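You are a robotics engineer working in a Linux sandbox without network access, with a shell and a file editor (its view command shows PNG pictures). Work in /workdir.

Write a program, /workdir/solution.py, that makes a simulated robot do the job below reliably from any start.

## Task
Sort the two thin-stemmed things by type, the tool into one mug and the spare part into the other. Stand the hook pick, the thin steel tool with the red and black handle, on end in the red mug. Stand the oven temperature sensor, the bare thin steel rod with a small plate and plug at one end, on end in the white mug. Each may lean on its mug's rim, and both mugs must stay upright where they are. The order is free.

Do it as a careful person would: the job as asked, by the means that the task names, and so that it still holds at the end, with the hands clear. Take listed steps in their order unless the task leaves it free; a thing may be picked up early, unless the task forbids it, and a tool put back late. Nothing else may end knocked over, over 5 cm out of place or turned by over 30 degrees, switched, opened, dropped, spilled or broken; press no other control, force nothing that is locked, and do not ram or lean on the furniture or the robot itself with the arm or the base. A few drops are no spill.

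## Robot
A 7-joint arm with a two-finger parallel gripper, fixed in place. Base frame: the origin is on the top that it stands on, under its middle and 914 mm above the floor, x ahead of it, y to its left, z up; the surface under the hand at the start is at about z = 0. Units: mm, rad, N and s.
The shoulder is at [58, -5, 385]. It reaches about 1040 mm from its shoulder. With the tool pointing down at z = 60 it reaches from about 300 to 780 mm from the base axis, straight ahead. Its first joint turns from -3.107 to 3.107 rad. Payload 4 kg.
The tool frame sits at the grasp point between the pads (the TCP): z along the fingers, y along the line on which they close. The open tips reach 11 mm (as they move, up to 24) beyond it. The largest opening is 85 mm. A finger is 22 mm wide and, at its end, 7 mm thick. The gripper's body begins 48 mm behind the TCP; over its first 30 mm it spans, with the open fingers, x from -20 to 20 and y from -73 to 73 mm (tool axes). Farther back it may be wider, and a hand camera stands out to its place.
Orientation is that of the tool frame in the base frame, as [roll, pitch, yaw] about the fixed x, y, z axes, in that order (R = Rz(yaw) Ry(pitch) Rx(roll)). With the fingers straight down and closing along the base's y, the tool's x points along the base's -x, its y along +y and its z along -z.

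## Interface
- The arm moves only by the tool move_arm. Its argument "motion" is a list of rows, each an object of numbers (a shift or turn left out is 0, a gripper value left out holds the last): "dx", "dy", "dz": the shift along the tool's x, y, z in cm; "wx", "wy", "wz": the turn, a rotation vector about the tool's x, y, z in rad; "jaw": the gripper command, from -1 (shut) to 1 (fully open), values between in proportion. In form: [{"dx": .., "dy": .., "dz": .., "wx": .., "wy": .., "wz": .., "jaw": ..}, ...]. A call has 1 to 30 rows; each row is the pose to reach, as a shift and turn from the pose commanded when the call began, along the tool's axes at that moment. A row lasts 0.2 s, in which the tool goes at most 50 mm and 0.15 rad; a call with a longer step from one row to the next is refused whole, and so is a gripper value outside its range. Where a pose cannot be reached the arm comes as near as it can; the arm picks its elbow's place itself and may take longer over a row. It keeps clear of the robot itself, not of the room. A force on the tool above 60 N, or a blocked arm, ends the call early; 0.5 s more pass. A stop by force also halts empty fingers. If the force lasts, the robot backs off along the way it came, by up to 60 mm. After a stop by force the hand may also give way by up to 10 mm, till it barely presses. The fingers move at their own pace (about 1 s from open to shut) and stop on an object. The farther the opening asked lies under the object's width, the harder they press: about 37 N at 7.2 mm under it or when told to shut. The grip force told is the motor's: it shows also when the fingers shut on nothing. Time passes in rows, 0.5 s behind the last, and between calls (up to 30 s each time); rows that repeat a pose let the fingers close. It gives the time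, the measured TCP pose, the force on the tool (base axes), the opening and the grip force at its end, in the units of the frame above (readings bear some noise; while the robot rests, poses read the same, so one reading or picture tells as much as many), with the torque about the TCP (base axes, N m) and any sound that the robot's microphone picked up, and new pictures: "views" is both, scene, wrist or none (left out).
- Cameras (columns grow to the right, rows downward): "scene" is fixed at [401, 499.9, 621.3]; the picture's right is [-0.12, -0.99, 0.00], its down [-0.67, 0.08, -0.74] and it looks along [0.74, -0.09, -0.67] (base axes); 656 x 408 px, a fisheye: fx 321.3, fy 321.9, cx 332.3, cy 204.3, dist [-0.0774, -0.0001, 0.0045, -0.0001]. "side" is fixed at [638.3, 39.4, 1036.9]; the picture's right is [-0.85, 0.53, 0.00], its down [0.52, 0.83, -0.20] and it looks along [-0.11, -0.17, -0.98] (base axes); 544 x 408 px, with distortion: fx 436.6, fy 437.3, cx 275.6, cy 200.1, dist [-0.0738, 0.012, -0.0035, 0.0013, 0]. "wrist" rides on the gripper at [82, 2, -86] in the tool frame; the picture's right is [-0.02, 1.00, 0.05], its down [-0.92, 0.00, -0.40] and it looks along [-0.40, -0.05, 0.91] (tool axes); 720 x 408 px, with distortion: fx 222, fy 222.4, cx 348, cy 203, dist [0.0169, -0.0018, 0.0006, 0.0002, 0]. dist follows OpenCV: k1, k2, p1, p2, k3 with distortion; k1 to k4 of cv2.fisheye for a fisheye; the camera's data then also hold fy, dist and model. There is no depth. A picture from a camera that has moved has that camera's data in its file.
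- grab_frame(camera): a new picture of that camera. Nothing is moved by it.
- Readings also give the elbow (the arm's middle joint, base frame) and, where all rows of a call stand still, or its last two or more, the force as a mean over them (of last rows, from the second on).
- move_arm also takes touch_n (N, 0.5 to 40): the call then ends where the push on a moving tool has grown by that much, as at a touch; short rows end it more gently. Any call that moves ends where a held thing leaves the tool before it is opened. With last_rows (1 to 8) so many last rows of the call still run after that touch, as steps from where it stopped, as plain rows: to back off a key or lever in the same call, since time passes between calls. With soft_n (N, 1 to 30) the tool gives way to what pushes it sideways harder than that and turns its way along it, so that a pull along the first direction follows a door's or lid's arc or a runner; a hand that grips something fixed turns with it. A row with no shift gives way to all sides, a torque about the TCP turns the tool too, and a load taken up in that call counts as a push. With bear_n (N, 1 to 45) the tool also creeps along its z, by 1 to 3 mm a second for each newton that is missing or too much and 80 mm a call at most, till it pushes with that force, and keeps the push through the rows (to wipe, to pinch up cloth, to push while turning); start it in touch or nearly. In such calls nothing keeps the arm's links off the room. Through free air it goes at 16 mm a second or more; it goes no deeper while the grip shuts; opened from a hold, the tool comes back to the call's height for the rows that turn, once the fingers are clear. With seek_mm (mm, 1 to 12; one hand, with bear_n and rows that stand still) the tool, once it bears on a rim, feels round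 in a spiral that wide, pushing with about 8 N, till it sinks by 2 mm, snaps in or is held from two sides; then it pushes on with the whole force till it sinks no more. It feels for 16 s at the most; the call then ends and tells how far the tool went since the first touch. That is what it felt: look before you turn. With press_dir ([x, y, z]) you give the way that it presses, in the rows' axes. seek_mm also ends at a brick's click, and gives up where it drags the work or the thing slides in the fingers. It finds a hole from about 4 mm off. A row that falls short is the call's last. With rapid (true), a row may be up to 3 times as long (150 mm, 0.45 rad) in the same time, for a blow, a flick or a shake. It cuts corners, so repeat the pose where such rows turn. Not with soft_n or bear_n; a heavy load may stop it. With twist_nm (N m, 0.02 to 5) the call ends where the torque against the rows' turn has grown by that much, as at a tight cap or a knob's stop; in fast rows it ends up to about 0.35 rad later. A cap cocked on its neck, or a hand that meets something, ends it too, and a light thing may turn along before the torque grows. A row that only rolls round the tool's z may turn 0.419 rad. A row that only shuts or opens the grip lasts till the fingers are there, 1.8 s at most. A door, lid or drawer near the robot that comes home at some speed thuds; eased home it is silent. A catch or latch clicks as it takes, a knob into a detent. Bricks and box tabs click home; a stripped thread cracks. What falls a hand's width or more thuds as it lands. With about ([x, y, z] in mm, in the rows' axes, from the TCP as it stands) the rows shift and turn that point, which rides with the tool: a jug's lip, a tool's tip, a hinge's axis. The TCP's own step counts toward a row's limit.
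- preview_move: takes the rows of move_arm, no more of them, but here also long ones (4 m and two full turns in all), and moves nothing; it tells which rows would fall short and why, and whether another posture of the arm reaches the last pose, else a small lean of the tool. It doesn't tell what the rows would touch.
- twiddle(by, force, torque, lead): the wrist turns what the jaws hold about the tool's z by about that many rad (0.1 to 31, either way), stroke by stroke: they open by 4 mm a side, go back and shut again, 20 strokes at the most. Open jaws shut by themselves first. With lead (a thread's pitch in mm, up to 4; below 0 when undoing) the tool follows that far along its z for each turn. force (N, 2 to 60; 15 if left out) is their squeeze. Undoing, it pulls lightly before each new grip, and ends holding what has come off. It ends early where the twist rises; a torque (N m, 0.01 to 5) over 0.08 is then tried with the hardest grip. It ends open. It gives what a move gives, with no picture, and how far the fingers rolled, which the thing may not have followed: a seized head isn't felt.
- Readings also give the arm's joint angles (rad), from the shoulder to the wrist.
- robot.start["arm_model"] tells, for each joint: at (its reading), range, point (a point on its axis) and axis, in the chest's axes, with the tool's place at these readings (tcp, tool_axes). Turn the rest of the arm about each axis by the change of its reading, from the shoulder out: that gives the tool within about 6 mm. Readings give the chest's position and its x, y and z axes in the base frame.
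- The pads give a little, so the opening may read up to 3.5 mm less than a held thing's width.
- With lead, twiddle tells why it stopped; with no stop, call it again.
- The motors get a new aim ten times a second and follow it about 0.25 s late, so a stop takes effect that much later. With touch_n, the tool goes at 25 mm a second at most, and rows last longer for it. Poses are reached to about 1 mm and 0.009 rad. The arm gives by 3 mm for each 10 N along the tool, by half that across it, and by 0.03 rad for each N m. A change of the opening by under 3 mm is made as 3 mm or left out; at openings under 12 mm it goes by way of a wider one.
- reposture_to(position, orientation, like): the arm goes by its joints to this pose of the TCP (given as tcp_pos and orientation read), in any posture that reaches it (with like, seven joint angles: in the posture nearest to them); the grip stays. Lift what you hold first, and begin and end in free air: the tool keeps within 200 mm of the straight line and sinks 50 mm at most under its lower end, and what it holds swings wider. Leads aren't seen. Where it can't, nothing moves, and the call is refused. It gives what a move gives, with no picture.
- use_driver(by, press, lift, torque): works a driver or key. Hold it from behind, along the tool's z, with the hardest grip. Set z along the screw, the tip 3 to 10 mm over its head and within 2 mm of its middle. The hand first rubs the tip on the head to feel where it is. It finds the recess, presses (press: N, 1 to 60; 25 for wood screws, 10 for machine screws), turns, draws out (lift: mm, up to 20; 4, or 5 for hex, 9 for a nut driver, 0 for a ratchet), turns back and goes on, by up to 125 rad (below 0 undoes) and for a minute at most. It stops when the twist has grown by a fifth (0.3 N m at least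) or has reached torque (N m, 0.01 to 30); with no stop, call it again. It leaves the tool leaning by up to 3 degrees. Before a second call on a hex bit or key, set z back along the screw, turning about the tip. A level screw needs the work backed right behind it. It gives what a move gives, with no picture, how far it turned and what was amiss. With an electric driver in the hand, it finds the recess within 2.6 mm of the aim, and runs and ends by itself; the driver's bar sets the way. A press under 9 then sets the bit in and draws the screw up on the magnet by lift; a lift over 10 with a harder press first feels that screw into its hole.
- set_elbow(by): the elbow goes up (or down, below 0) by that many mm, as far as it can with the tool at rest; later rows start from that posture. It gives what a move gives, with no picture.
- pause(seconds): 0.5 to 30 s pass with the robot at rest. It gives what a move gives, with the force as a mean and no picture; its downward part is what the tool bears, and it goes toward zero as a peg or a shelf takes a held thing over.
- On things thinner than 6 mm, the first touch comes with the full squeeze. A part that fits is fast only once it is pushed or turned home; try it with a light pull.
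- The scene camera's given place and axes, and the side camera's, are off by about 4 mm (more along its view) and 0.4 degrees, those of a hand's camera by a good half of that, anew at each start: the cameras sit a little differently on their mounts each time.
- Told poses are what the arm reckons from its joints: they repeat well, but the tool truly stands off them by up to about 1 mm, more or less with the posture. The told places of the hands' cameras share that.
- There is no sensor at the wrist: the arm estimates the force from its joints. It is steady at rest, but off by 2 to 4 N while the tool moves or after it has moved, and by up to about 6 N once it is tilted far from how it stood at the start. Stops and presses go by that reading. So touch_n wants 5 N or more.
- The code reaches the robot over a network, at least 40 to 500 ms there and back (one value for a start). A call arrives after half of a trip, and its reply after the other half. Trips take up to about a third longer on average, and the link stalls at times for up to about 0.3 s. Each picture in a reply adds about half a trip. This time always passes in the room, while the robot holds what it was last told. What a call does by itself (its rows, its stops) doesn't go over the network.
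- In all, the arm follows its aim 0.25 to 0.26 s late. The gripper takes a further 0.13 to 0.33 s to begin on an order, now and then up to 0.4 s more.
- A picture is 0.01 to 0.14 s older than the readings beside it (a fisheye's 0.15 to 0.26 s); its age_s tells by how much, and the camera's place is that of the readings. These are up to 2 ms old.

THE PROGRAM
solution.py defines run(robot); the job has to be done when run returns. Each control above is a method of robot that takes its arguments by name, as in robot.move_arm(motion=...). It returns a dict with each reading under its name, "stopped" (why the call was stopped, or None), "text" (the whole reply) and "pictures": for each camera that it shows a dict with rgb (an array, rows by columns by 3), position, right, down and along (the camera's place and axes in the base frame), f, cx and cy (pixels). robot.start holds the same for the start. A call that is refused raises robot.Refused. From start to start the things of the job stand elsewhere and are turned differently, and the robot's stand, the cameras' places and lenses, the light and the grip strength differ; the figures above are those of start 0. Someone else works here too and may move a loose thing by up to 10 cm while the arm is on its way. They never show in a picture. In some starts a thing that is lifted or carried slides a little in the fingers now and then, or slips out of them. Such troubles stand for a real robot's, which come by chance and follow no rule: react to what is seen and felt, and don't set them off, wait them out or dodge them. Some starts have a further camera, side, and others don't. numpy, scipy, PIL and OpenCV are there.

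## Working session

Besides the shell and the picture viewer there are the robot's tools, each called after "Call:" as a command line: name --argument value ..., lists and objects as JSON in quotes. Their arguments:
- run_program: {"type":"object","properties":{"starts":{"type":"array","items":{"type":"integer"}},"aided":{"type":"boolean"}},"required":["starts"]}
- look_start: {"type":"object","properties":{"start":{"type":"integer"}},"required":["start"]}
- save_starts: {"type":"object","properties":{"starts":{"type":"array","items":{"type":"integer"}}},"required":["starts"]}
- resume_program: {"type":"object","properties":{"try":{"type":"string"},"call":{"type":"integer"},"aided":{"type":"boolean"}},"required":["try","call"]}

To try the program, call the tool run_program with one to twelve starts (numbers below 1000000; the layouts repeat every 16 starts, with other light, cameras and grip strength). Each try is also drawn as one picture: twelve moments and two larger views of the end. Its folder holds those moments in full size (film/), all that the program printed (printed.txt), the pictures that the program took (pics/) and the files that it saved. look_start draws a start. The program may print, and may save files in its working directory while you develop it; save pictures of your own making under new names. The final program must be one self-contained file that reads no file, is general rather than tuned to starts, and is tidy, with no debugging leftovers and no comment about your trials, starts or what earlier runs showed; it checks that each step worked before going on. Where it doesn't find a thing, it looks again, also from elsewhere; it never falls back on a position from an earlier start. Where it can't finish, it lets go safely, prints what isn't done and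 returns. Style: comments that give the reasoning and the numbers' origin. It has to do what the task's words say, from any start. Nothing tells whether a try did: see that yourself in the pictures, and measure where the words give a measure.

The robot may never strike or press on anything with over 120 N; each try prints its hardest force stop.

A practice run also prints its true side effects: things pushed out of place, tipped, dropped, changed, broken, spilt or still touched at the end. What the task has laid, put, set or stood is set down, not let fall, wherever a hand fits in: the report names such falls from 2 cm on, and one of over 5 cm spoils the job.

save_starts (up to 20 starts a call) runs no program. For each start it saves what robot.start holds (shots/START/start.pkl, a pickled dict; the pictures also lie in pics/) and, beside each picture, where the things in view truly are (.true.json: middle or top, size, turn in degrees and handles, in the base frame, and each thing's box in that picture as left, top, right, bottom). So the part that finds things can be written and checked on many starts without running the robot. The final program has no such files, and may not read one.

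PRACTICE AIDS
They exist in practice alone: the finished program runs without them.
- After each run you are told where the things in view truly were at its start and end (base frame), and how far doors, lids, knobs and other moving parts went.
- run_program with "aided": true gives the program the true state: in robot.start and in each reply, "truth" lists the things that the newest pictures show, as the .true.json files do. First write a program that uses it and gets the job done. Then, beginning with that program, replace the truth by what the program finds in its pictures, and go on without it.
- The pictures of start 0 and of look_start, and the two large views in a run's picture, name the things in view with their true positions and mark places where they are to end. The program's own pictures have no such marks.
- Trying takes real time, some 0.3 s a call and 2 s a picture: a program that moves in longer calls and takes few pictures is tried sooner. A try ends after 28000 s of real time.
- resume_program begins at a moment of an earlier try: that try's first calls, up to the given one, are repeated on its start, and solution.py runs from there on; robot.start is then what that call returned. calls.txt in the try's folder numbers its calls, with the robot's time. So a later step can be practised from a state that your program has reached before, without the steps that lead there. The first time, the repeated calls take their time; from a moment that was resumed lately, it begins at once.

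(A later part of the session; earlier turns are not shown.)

View /workdir/v/a.png

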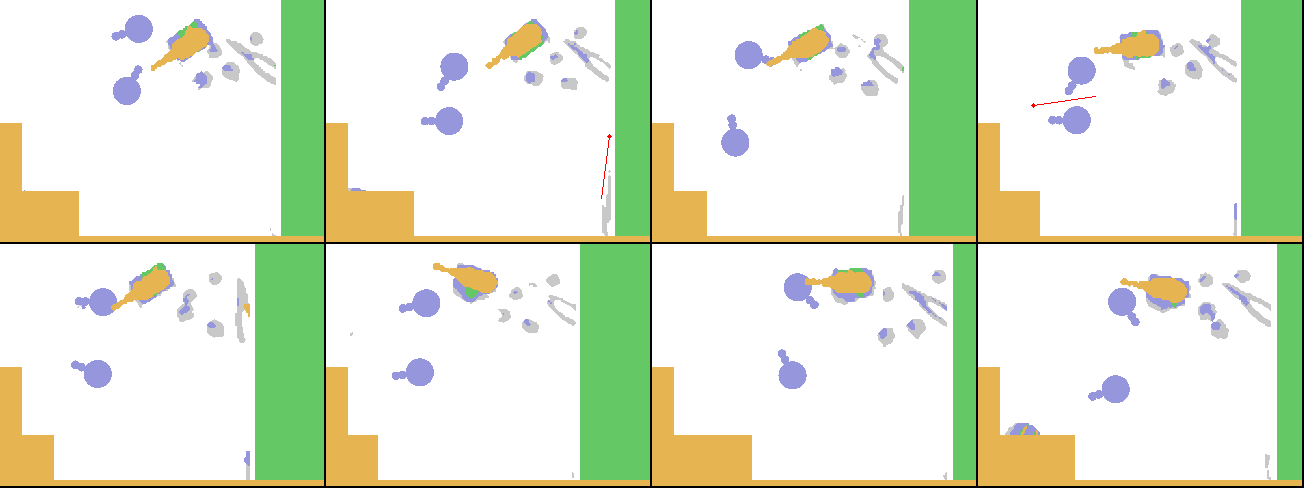

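```bash
cd /workdir && wc -l parts/*.py && cat parts/h_job.py
```

```text
   53 parts/a_head.py
  136 parts/b_view.py
   74 parts/c_things.py
  301 parts/d_find.py
  183 parts/e_arm.py
  254 parts/f_motion.py
  187 parts/g_plan.py
  262 parts/h_job.py
   38 parts/kin0.py
   83 parts/x_aided1.py
   97 parts/x_aided2.py
   64 parts/x_debug.py
   19 parts/x_truth.py
 1751 total
# ------------------------------------------------------------------- the job

# The survey's eyes in the room's axes, and the stretch of counter that each one
# looks at. Places along the counter that are below 0 count back from its end.
SURVEY = [((400, -140, 470), (200, 650)), ((450, 140, 470), (300, 950)),
          ((-170, 120, 460), (400, -1)), ((-200, -200, 430), (450, -1))]


class Job:
    """Every attempt starts from what is seen and felt, so one can follow any setback."""

    def __init__(self, robot):
        self.hand = Hand(robot)
        self.home = self.hand.posture
        self.room = None
        self.views = []   # of the last survey, for as long as that is trusted
        self.taken = None  # the Grip, the View and the hold as the fingers shut
        self.to_do = [SENSOR, PICK]

    def find_room(self):
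        """Find the counter's front edge, drawing the hand back if it does not show."""
        hand, views = self.hand, [self.hand.lens]
        while not (edge := find_front_edge(views, 0)):
            if len(views) > 2:
                raise Setback("the counter's edge was not found")
            hand.glide(hand.tcp - 80 * unit(hand.tcp * (1, 1, 0)) + 15 * UP)
            views.append(hand.look())
        self.room = hand.room = Room(*edge)

    def survey(self):
        """Measure the counter, the mugs and what else is in the way."""
        room, views = self.room, []
        for eye, stretch in SURVEY:
            along, first, last = (u + room.end * (u < 0) for u in (eye[0], *stretch))
            top = np.c_[tuple(combos(np.linspace(first, last, 5), np.linspace(-560, 0, 5), 0))]
            views.append(self.hand.look_from(room.to_base((along, *eye[1:])), room.to_base(top)))
            room.end = find_counter_end(views, room) or room.end
        mugs = find_mugs(views, room)
        if not mugs:
            raise Setback("the two mugs were not found")
        # Until the fingers have felt the top, the rims tell its height. They seem
        # 4 lower than they are, since their rounded edges are what shows.
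        rims = np.mean([mug.top[2] for mug in mugs.values()]) + 4
        room.mugs = mugs
        room.raise_by(0 if self.taken else rims - Mug.HEIGHT - room.height)
        if edge := find_front_edge(views, room.height):
            room.place(*edge, room.height)
        room.end = find_counter_end(views, room) or room.end
        room.fill(map_clutter(views, room))
        self.views = views

    def leads(self, thing):
        """Poses worth a close look: the last known one, then those in the survey."""
        if thing in self.room.things:
            yield self.room.things[thing]
            self.survey()
        fits = [fit_lying(view, thing, self.room) for view in self.views]
        while fits:
            _, lead = max(fits, key=lambda fit: sum(s for s, pose in fits if pose.apart(fit[1]) < 30))
            fits = [fit for fit in fits if fit[1].apart(lead) >= 30]
            yield lead

    def locate(self, thing):
        """Tells if the thing lies on the counter, and notes where. Two views have
        to agree, since a likeness on something taller shifts with the eye."""
        room = self.room
        for lead in self.leads(thing):
            last = lead
            for _ in range(3):
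                around = last.at(np.linspace(0, thing.length, 5))[:, None] + 40 * heading(np.arange(4) * np.pi / 2)
                view = self.hand.look_from(last.at(80) + room.axes @ (-40, 70, 250), np.vstack(around), 30)
                score, pose = fit_lying(view, thing, room, last)
                middle = pose.at(np.linspace(20, 125, 8))
                if score < 0.35 or any(post_distance(middle, mug.top, 30).min() < 0 for mug in room.mugs.values()):
                    break
                if pose.apart(last) < 20:
                    room.unmap(thing, lead)
                    room.unmap(thing, pose)
                    room.things[thing] = pose
                    return True
                last = pose
        return False

    def take(self, thing, ways):
        """Pick the thing up in the best of the ways."""
        hand, room, pose = self.hand, self.room, self.room.things[thing]
        if not ways:
            raise Setback(f"the fingers cannot get at the {thing.name}")
        costs, grips, postures = zip(*ways)
        hand.jaws(AGAPE)
        grip = grips[hand.go(np.array(postures), costs)]

        # Someone may have moved it meanwhile, and from here it is also seen best.
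        score, seen = fit_lying(hand.look(), thing, room, pose)
        if score < 0.2 or seen.apart(pose) > 15:
            raise Astray(f"the {thing.name} is not where it was")
        room.things[thing] = seen
        (tcp, tool), down = tool_for(seen, grip.hold, grip.roll), grip.down(seen)
        hand.jaws(grip.opening)
        depth = hand.lower(tcp, tool, down)
        if abs(depth) < hand.DOUBT:
            if grip.roll:  # the lower finger rises as it closes, so it is set down again
                hand.jaws(grip.width + 5)
                hand.glide(hand.tcp + 9 * down, step=1, touch_n=6)
            hand.jaws(0)
        if not hand.EMPTY < hand.reading["width"] < grip.width + 4:
            hand.jaws(grip.opening)
            hand.glide(tcp - HOVER * down)
            raise Astray(f"the fingers missed the {thing.name}")

        view = hand.look()
        room.raise_by((view.tcp - tcp)[2])
        pose = room.things.pop(thing)
        hold = Pose((pose.foot - view.tcp) @ view.tool * (1, 0, 1), unit(pose.axis @ view.tool * (1, 0, 1)))
        hand.load, self.taken = (thing, hold), (grip, view, hold)
        # An end may lie under the range's raised top, and is drawn out first.
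        under = room.to_room(pose.at([0, thing.length]))[:, 0].max() + 15 - room.end
        if under > 0:
            hand.glide(hand.tcp + room.axes @ (-under, 0, 4), step=5, touch_n=9)
        hand.glide(hand.tcp - HOVER * down, step=10)

    def lay_down(self, spots=None):
        """Lay the load where it can be taken better."""
        hand, (thing, hold), grip = self.hand, self.hand.load, self.taken[0]
        spots = spots or free_spots(hand, thing, standing_grips(hand, thing))
        poses, postures, costs = plan_lay_down(hand, grip, hold, spots, hand.posture)
        pose = poses[hand.go(postures, costs)]
        (tcp, tool), down = tool_for(pose, hold, grip.roll), grip.down(pose)
        hand.lower(tcp, tool, down)
        hand.load, self.room.things[thing] = None, pose
        hand.jaws(grip.opening)
        hand.glide(tcp - HOVER * down)

    def see_mug(self, colour, offset, then=None):
        """Look at a mug from that offset to its rim, and note where it stands."""
        mug = self.room.mugs[colour]
        other, = (m for m in self.room.mugs.values() if m is not mug)
        for _ in range(3):
            rim = mug.top + 50 * heading(np.arange(12) * np.pi / 6)
            view = self.hand.look_from(mug.top + offset, rim, then=then)
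            tops = [top for top in find_rims([view], mug.top, (111, 111))
                    if np.linalg.norm(top - other.top) > 60]
            if tops and np.linalg.norm(tops[0] - mug.top) < 15:
                mug.top = tops[0]
                return view
            if tops:  # it seems moved, which the next look has to bear out
                mug.top, mug.handle = tops[0], None
        raise Setback(f"the {colour} mug is not where it was")

    def see_hold(self, view):
        """Note how the load sits in the fingers now."""
        grip, before, hold = self.taken
        score, hold = fit_held(before, view, grip.thing, hold)
        if score < 0.25:  # no more than unrelated edges score
            raise Setback(f"the {grip.thing.name} has turned in the fingers")
        self.hand.load = grip.thing, hold
        return hold

    def stand(self):
        """Set the load down on its mug's floor and leave it there."""
        hand, (thing, hold) = self.hand, self.hand.load
        postures, _, costs = reach_mug(hand, thing, hold)
        if not len(costs):
            raise Setback(f"the {thing.name} is held wrongly for its mug")
        # The mug is looked at on the way there, from higher up than the hand will be.
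        then = postures[np.argmin(costs + hand.travel(postures, hand.posture))]
        tcp, tool = hand.arm.pose(then)
        aside = (tcp + tool @ hand.eye - self.room.mugs[thing.mug].top) * (0.6, 0.6, 0)
        hold = self.see_hold(self.see_mug(thing.mug, aside + 180 * UP, then))
        for _ in range(4):
            postures, ways, costs = reach_mug(hand, thing, hold)
            lean, roll = ways[hand.go(postures, costs + hand.travel(postures, hand.posture))]
            pose = standing_pose(self.room.mugs[thing.mug], lean)
            tcp, tool = tool_for(pose, hold, roll)
            hold = self.see_hold(hand.look())
            slid = tcp + tool @ hold.at(35) - pose.at(35)
            if np.linalg.norm(slid) < 6:  # within the plan's clearance
                break
        else:
            raise Setback(f"the {thing.name} keeps sliding in the fingers")
        over = tcp - slid + way_out(lean)
        hand.glide(over, tool)
        if hand.lower(tcp - slid, tool, -UP) < -25:  # on the rim it would stop 50 or more short
            hand.glide(over, tool, step=10)
            raise Setback(f"the {thing.name} did not get down to the mug's floor")
        hand.load, self.room.things[thing] = None, pose
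        hand.jaws(LET_GO)
        hand.glide(hand.tcp - BACK_OFF * tool[:, 2], step=8)

    def stands(self, thing):
        """Tells if two views show the thing's stem leaning out of its mug at one place."""
        votes = []
        for side in np.radians([55, 125, -10, 190]):  # from the front first, where there is room
            view = self.see_mug(thing.mug, 110 * heading(self.room.yaw + side) + 280 * UP)
            mug = self.room.mugs[thing.mug]
            votes.append(stem_votes(view, thing, mug.top))
            if len(votes) > 1:
                agreed = ndimage.gaussian_filter1d(np.sort(votes, 0)[-2], 1.5, mode="wrap")
                if agreed.max() > 0.42:  # an empty mug scores up to 0.38, a clear stem over 0.6
                    self.room.things[thing] = standing_pose(mug, np.radians(agreed.argmax()))
                    return True
        return False

    def attempt(self, thing):
        """Take the thing one step on. Tells if it then stands in its mug."""
        if self.hand.load:
            self.lay_down()
        if not self.views:
            self.survey()
        if not self.locate(thing):
            if self.stands(thing):
                return True
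            raise Setback(f"the {thing.name} was not found")
        to_mug = standing_grips(self.hand, thing)
        if not to_mug:
            raise Setback(f"there is no room for the hand at the {thing.mug} mug")
        if ways := plan_standing_grip(self.hand, thing, to_mug):
            self.take(thing, ways)
            self.stand()
            return self.stands(thing)
        spots = free_spots(self.hand, thing, to_mug)
        self.take(thing, plan_shifting_grip(self.hand, thing, spots))
        self.lay_down(spots)
        return False

    def work(self):
        self.find_room()
        patience = 40  # a setback costs more of it than a slip or a new grip
        while self.to_do and patience > 0:
            thing, patience = self.to_do[0], patience - 1
            try:
                if self.attempt(thing):
                    self.to_do.remove(thing)
                    if not self.to_do:  # the first has to have outlasted the work on the second
                        self.to_do = [t for t in (SENSOR, PICK) if t is not thing and not self.stands(t)]
            except Setback as setback:
                print(f"Looking again: {setback}.")
                if not isinstance(setback, Astray):
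                    self.views, patience = [], patience - 3
                    self.to_do.reverse()

    def leave(self):
        """Set down what is still held, and take the hand away."""
        hand = self.hand
        if hand.load:
            hand.load, above = None, hand.tcp
            hand.glide(np.r_[above[:2], self.room.height], step=5, touch_n=7)
            hand.jaws(AGAPE)
            hand.glide(above)
        if self.room:
            hand.go(self.home[None], [0])


def run(robot):
    job = Job(robot)
    for step in (job.work, job.leave):
        try:
            step()
        except Setback as setback:
            print(f"Stopped: {setback}.")
    for thing in job.to_do:
        print(f"Not done: the {thing.name} is not seen standing in the {thing.mug} mug.")
```

```bash
cd /workdir && cat parts/g_plan.py parts/x_debug.py; cat build.sh; cat ed.py
```

```text
# ------------------------------------------------------------------ planning

HOLD_AT = 125            # from the foot; the pads then end 20 above a mug's rim
HOVER = 40               # no higher, or the wrist meets the wall cabinets
SLOPE = np.radians(68)   # a thing this steep spans from a mug's middle to its rim
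AGAPE = 40               # opening on the way, which lets the camera see between the fingers
LET_GO = 22              # opening that frees a stem
BACK_OFF = 45
PAD = 7                  # a finger's thickness at its end


def thing_axes(axis, roll=0.0):
    """Columns: towards the foot, across the stem (level but for the roll), down."""
    across = unit(np.cross(UP, axis))
    return np.stack([-axis, across, np.cross(-axis, across)], -1) @ spin(X, roll)


def tool_for(pose, hold, roll=0.0):
    """The TCP and tool axes that bring a thing, held as hold tells, to a pose."""
    tool = thing_axes(pose.axis, roll) @ np.stack([-hold.axis, Y, np.cross(-hold.axis, Y)])
    return pose.foot - tool @ hold.foot, tool


def tight(clearance):
    """The cost of a narrow gap. Costs are reckoned in mm of the hand's travel."""
    return 40 * np.maximum(30 - clearance, 0)


@dataclass
class Grip:
    """A way to take a lying thing, with the camera facing its heavy end.

    Pitch leans the hand back over the stem, so that it need not lie flat once
    the thing is upright. Roll leans it sideways, which buys reach but lifts one
    finger off the counter."""
    thing: Thing
    along: float
    pitch: float
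    roll: float

    @property
    def width(self):
        return 2 * float(self.thing.radius(self.along))

    @property
    def opening(self):
        return self.width + 19

    @property
    def bite(self):
        """How far the pads reach past the thing's axis with one on the counter."""
        height = np.interp(self.along, (0, self.thing.length), self.thing.rests)
        lost = (self.width / 2 + 2 + PAD) * abs(np.sin(self.roll))
        return (height - lost) / np.cos(self.roll)

    @property
    def hold(self):
        to_foot, _, down = spin(Y, self.pitch)
        between_pads = tip_reach(self.width) * UP - (self.bite - 11 * abs(np.sin(self.pitch))) * down
        return Pose(between_pads + self.along * to_foot, -to_foot)

    def down(self, pose):
        return thing_axes(pose.axis, self.roll)[..., 2]


def reach_lying(hand, grip, pose, hold=None):
    """Hovering postures from which the grip can be lowered onto lying poses,
    with the index of the pose and a cost for each."""
    pose = Pose(np.atleast_2d(pose.foot), np.atleast_2d(pose.axis))
    tcp, tool = tool_for(pose, hold or grip.hold, grip.roll)
    q, index = hand.arm.solve(tcp, tool)
    low = hand.clearance(q, grip.opening, ignore=[grip.thing], touching=True)
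    q, good = hand.arm.follow(q, (tcp - HOVER * grip.down(pose))[index], tool[index])
    high = hand.clearance(q, AGAPE, ignore=[grip.thing], touching=True)
    good &= (low > 6) & (high > 10)
    return q[good], index[good], tight(np.minimum(low, high))[good]


def standing_pose(mug, lean):
    """Heavy end in the mug's middle and just off its floor, the stem a few mm
    short of the rim at the heading lean."""
    out = heading(lean)
    return Pose(mug.top - 8 * out + (mug.FLOOR + 3 - mug.HEIGHT) * UP,
                np.cos(SLOPE) * out + np.sin(SLOPE) * UP)


def way_out(lean):
    """From a standing pose to one 18 above the rim. It slants a little with the
    stem, which keeps the fingers from under anything that hangs over the mug."""
    return 12 * heading(lean) + (Mug.HEIGHT - Mug.FLOOR + 15) * UP


def reach_mug(hand, thing, hold):
    """Postures over the mug from which the thing can be lowered and left, with
    its (lean, roll about its stem) and a cost for each."""
    lean, roll = combos(np.radians(np.arange(0, 360, 15)), np.radians(np.arange(-120, 121, 30)))
    tcp, tool = tool_for(standing_pose(hand.room.mugs[thing.mug], lean), hold, roll)
    q, index = hand.arm.solve(tcp + way_out(lean), tool)
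    gap = hand.clearance(q, 6, (thing, hold), [thing, thing.mug])
    q, index, gap = (a[gap > 10] for a in (q, index, gap))
    tcp, tool, lean, roll = (a[index] for a in (tcp, tool, lean, roll))
    low, good = hand.arm.follow(q, tcp, tool)
    for part in (0.25, 0.5, 0.75, 1):
        gap = np.minimum(gap, hand.clearance(q + part * (low - q), 6, (thing, hold),
                                             [thing, thing.mug], touching=True))
    away, leaves = hand.arm.follow(low, tcp - BACK_OFF * tool[:, :, 2], tool)
    for part in (0, 0.5, 1):
        gap = np.minimum(gap, hand.clearance(low + part * (away - low), LET_GO, ignore=[thing]))
    good &= leaves & (gap > 8)
    return q[good], np.c_[lean, roll][good], (tight(gap) + 200 * np.abs(roll))[good]


def standing_grips(hand, thing):
    """For each pitch that lets the camera watch the heavy end and the hand reach
    the mug, a function that gives the cost from a posture on to the mug."""
    found = {}
    for pitch in np.radians([0, 8, 15, 22, 30, 38]):
        hold = Grip(thing, HOLD_AT, pitch, 0.0).hold
        if hand.in_picture(hold.at(thing.head[0] * 0.8)):
            over, _, cost = reach_mug(hand, thing, hold)
            if len(over):
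                cost = cost + 1000 * abs(pitch - np.radians(22))
                found[pitch] = lambda q, over=over, cost=cost: (
                    hand.travel(q[:, None], over) + cost).min(1)
    return found


def ways_to_take(hand, thing, along, pitch, least_bite):
    """(cost, grip, hovering posture) of each way to take the lying thing like that."""
    ways = []
    for roll in np.radians(np.arange(-28, 29, 4)):
        grip = Grip(thing, along, pitch, roll)
        if grip.bite > least_bite:
            q, _, cost = reach_lying(hand, grip, hand.room.things[thing])
            cost += 0.3 * hand.travel(q, hand.posture) + 8000 / min(grip.bite, 6) + 1000 * abs(roll)
            ways += zip(cost, itertools.repeat(grip), q)
    return ways


def plan_standing_grip(hand, thing, to_mug):
    """Ways to take the thing straight to its mug, for which the whole stem has to
    be between the pads."""
    return [(cost + onward(q[None])[0], grip, q) for pitch, onward in to_mug.items()
            for cost, grip, q in ways_to_take(hand, thing, HOLD_AT, pitch, 3.3)]


def plan_shifting_grip(hand, thing, spots):
    """Ways to take the thing to a better spot, for which a slighter bite will do."""
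    found = []
    for along, pitch in itertools.product(thing.handholds, np.radians([-30, -15, 0, 15, 30])):
        if ways := ways_to_take(hand, thing, along, pitch, 1.0):
            _, best, q = min(ways, key=lambda way: way[0])
            onward = plan_lay_down(hand, best, best.hold, spots, q)[2].min(initial=50000)
            found += [(cost + onward + 1000 * abs(pitch), grip, q) for cost, grip, q in ways]
    return found


def free_spots(hand, thing, to_mug):
    """Lying poses on free counter, and their costs. The cheap ones are those from
    which a grip leads straight to the mug, or else those near them."""
    room, count, along = hand.room, 8000, np.linspace(0, thing.length, 12)
    middles = room.to_base(hand.random.uniform((300, -520, 0), (room.end, -120, 0), (count, 3)))
    poses = thing.lying(*middles.T[:2], hand.random.uniform(0, 2 * np.pi, count), room.height)
    points = poses.at(along).transpose(1, 0, 2)
    space = (np.min([room.loose(points, [thing]), room.fittings(points),
                     -room.to_room(points)[..., 1] - 60], 0) - thing.radius(along)).min(1)
    free = np.flatnonzero(space > 12)[:1200]
    poses, space = Pose(poses.foot[free], poses.axis[free]), space[free]
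    onward = np.full(len(free), 20000.0)
    for pitch, way_to_mug in to_mug.items():
        q, index, narrow = reach_lying(hand, Grip(thing, HOLD_AT, pitch, 0.0), poses)
        # The thing will lie a few mm off, so the next grip needs room and reach to spare.
        spare = np.minimum(q - hand.arm.low, hand.arm.high - q).min(1)
        np.minimum.at(onward, index, way_to_mug(q) + 3 * narrow + 10000 * np.maximum(0.3 - spare, 0))
    apart = sum(cdist(end, end) for end in poses.at([0, thing.length]))
    onward = np.minimum(onward, (4000 + 20 * apart + onward).min(1, initial=np.inf))
    return poses, onward + 30 * np.maximum(60 - space, 0) + 100 * np.maximum(25 - space, 0)


def plan_lay_down(hand, grip, hold, spots, start):
    """Lying poses, hovering postures and costs for laying the thing on the spots."""
    poses, onward = spots
    q, index, cost = reach_lying(hand, grip, poses, hold)
    return ([Pose(poses.foot[i], poses.axis[i]) for i in index], q,
            cost + onward[index] + hand.travel(q, start))




import pickle,time,sys
LOG=[];DBG=open('debug.txt','w');T0=time.time();TR={}
np.set_printoptions(precision=1,suppress=True,linewidth=200)
def dbg(*a): print(*a,file=DBG,flush=True)
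def _tag():
    f=sys._getframe(2);n=[]
    while f:
        if f.f_code.co_name in('survey','locate','take','lay_down','see_mug','stand','stands','find_room'): n.append(f.f_code.co_name)
        f=f.f_back
    return '.'.join(n[::-1])
def _wrap(owner,name,after):
    f=owner[name] if isinstance(owner,dict) else getattr(owner,name)
    def g(*a,**k):
        t=time.process_time();r=f(*a,**k);after(r,time.process_time()-t,*a);return r
    if isinstance(owner,dict): owner[name]=g
    else: setattr(owner,name,g)
def _true(name): return [(t['centre'],t['yaw'],t['tilt']) for t in H.reading.get('truth',[]) if t['name']==name]
def _look(v,t,hand):
    r=dict(hand.reading);r['pictures']={'wrist':{k:x for k,x in r['pictures']['wrist'].items() if k!='rgb'}};room=hand.room
    state=room and dict(yaw=room.yaw,origin=room.origin,end=room.end,filled=None if room.filled is None else (np.packbits(room.filled),room.filled.shape),mugs={c:(m.top.copy(),m.handle) for c,m in room.mugs.items()},things={t.name:(p.foot,p.axis) for t,p in room.things.items()})
    LOG.append((_tag(),J.to_do and J.to_do[0].name,r,hand.load and (hand.load[1].foot,hand.load[1].axis),state))
    dbg(f'[{len(LOG)-1}]',_tag(),r['time_s'],f'real {time.time()-T0:.0f}','eye',room.to_room(v.eye).round() if room else '','w',r['width'])
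    for t in r.get('truth',[]):
        if 'size' not in t: continue
        old=TR.setdefault(t['name'],[]);d=[np.linalg.norm(np.subtract(o,t['centre'])) for o in old]
        if min(d,default=99)>30 and len(old)<(2 if t['name'] in('mug','range knob','knob bezel') else 1): old.append(t['centre'])
        elif min(d)>3:
            if t['name'] not in(PICK.name,SENSOR.name): dbg('  MOVED',t['name'],old[np.argmin(d)],t['centre'])
            old[np.argmin(d)]=t['centre']
def _init(r,t,job,robot):
    global J,H;J,H=job,job.hand
def _pose(th,p): return f'{p.at(th.length/2).round()} {(np.degrees(p.yaw)+180*(th is SENSOR)+180)%360-180:.0f}'
def _held(r,t,b,v,th,h):
    p=r[1];dbg(f'  held {r[0]:.2f} d',p.foot-h.foot,(v.tcp+v.tool@p.at(th.length/2)).round(),_true(th.name))
def _go(r,t,hand,q,c):
    if t>4: dbg(f'  go took {t:.0f}s')
    f=sys._getframe(2);l=f.f_locals
    if f.f_code.co_name=='take': g=l['grips'][r];dbg(f'  GRIP {g.thing.name} {g.along} p{np.degrees(g.pitch):.0f} r{np.degrees(g.roll):.0f} b{g.bite:.1f}',len(c),round(c[r]))
    if f.f_code.co_name=='stand': dbg('  STAND',np.degrees(l['ways'][r]-(hand.room.yaw,0)).round(),len(c),round(c[r]))
    if f.f_code.co_name=='lay_down': dbg('  LAY',hand.room.to_room(l['poses'][r].at([0,175]))[:,:2].round().tolist(),len(c),round(c[r]))
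def _arr(r,t,hand,reading,*a):
    s=reading['stopped']
    if s and 'as much as was ask' not in s: dbg('  STOP',s[:150],reading['ft_force'])
    for l in reading['text'].split('\n'):
        if 'sound' in l or 'heard' in l: dbg('  SOUND',l[:100])
G=globals()
_wrap(Job,'__init__',_init);_wrap(Hand,'look',_look);_wrap(Hand,'go',_go);_wrap(Hand,'_arrived',_arr)
_wrap(Hand,'route',lambda r,t,*a:r is None and dbg('  no route',a[2]))
_wrap(Hand,'lower',lambda r,t,h,*a:dbg(f'  depth {r:.1f}',h.reading['ft_force']))
_wrap(G,'fit_lying',lambda r,t,v,th,room,near=None:dbg(f'  fit {th.name[:4]} {r[0]:.2f}',_pose(th,r[1]),_true(th.name) if near else ''))
_wrap(G,'fit_held',_held)
_wrap(G,'find_rims',lambda r,t,*a:dbg('  rims',np.round(r).tolist(),[(np.array(c[:2])-19*heading(np.radians(y))[:2]).round().tolist() for c,y,_ in _true('mug')]))
_wrap(G,'stem_votes',lambda r,t,v,th,top:dbg(f'  stem {r.max():.2f} {r.argmax()+8}',_true(th.name)))
_wrap(Room,'raise_by',lambda r,t,room,d:dbg(f'  height {room.height:.1f} end {room.end:.0f}',[t['foot_top_z'][0] for t in H.reading.get('truth',[]) if t['name']=='mug']))
_print=print
def print(*a,**k):
    _print(*a,**k)
    if not k: dbg('!!',*a,H.room and H.room.to_room(H.tcp).round())
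_run=run
def run(robot):
    try: _run(robot)
    finally: pickle.dump(LOG,open('log.pkl','wb'))
cd /workdir; cat parts/{a_head,b_view,c_things,d_find,e_arm,f_motion,g_plan,h_job}.py > solution.py
[ "$1" = debug ] && cat parts/x_debug.py >> solution.py
python -m py_compile solution.py && wc -l solution.py
def sub(path, old, new):
    path=f'parts/{path}.py';s=open(path).read(); assert s.count(old)==1,(path,old,s.count(old)); open(path,'w').write(s.replace(old,new))
def between(path, a, b, new):
    path=f'parts/{path}.py';s=open(path).read(); i=s.index(a); j=s.index(b,i) if b else len(s); open(path,'w').write(s[:i]+new+s[j:])
```

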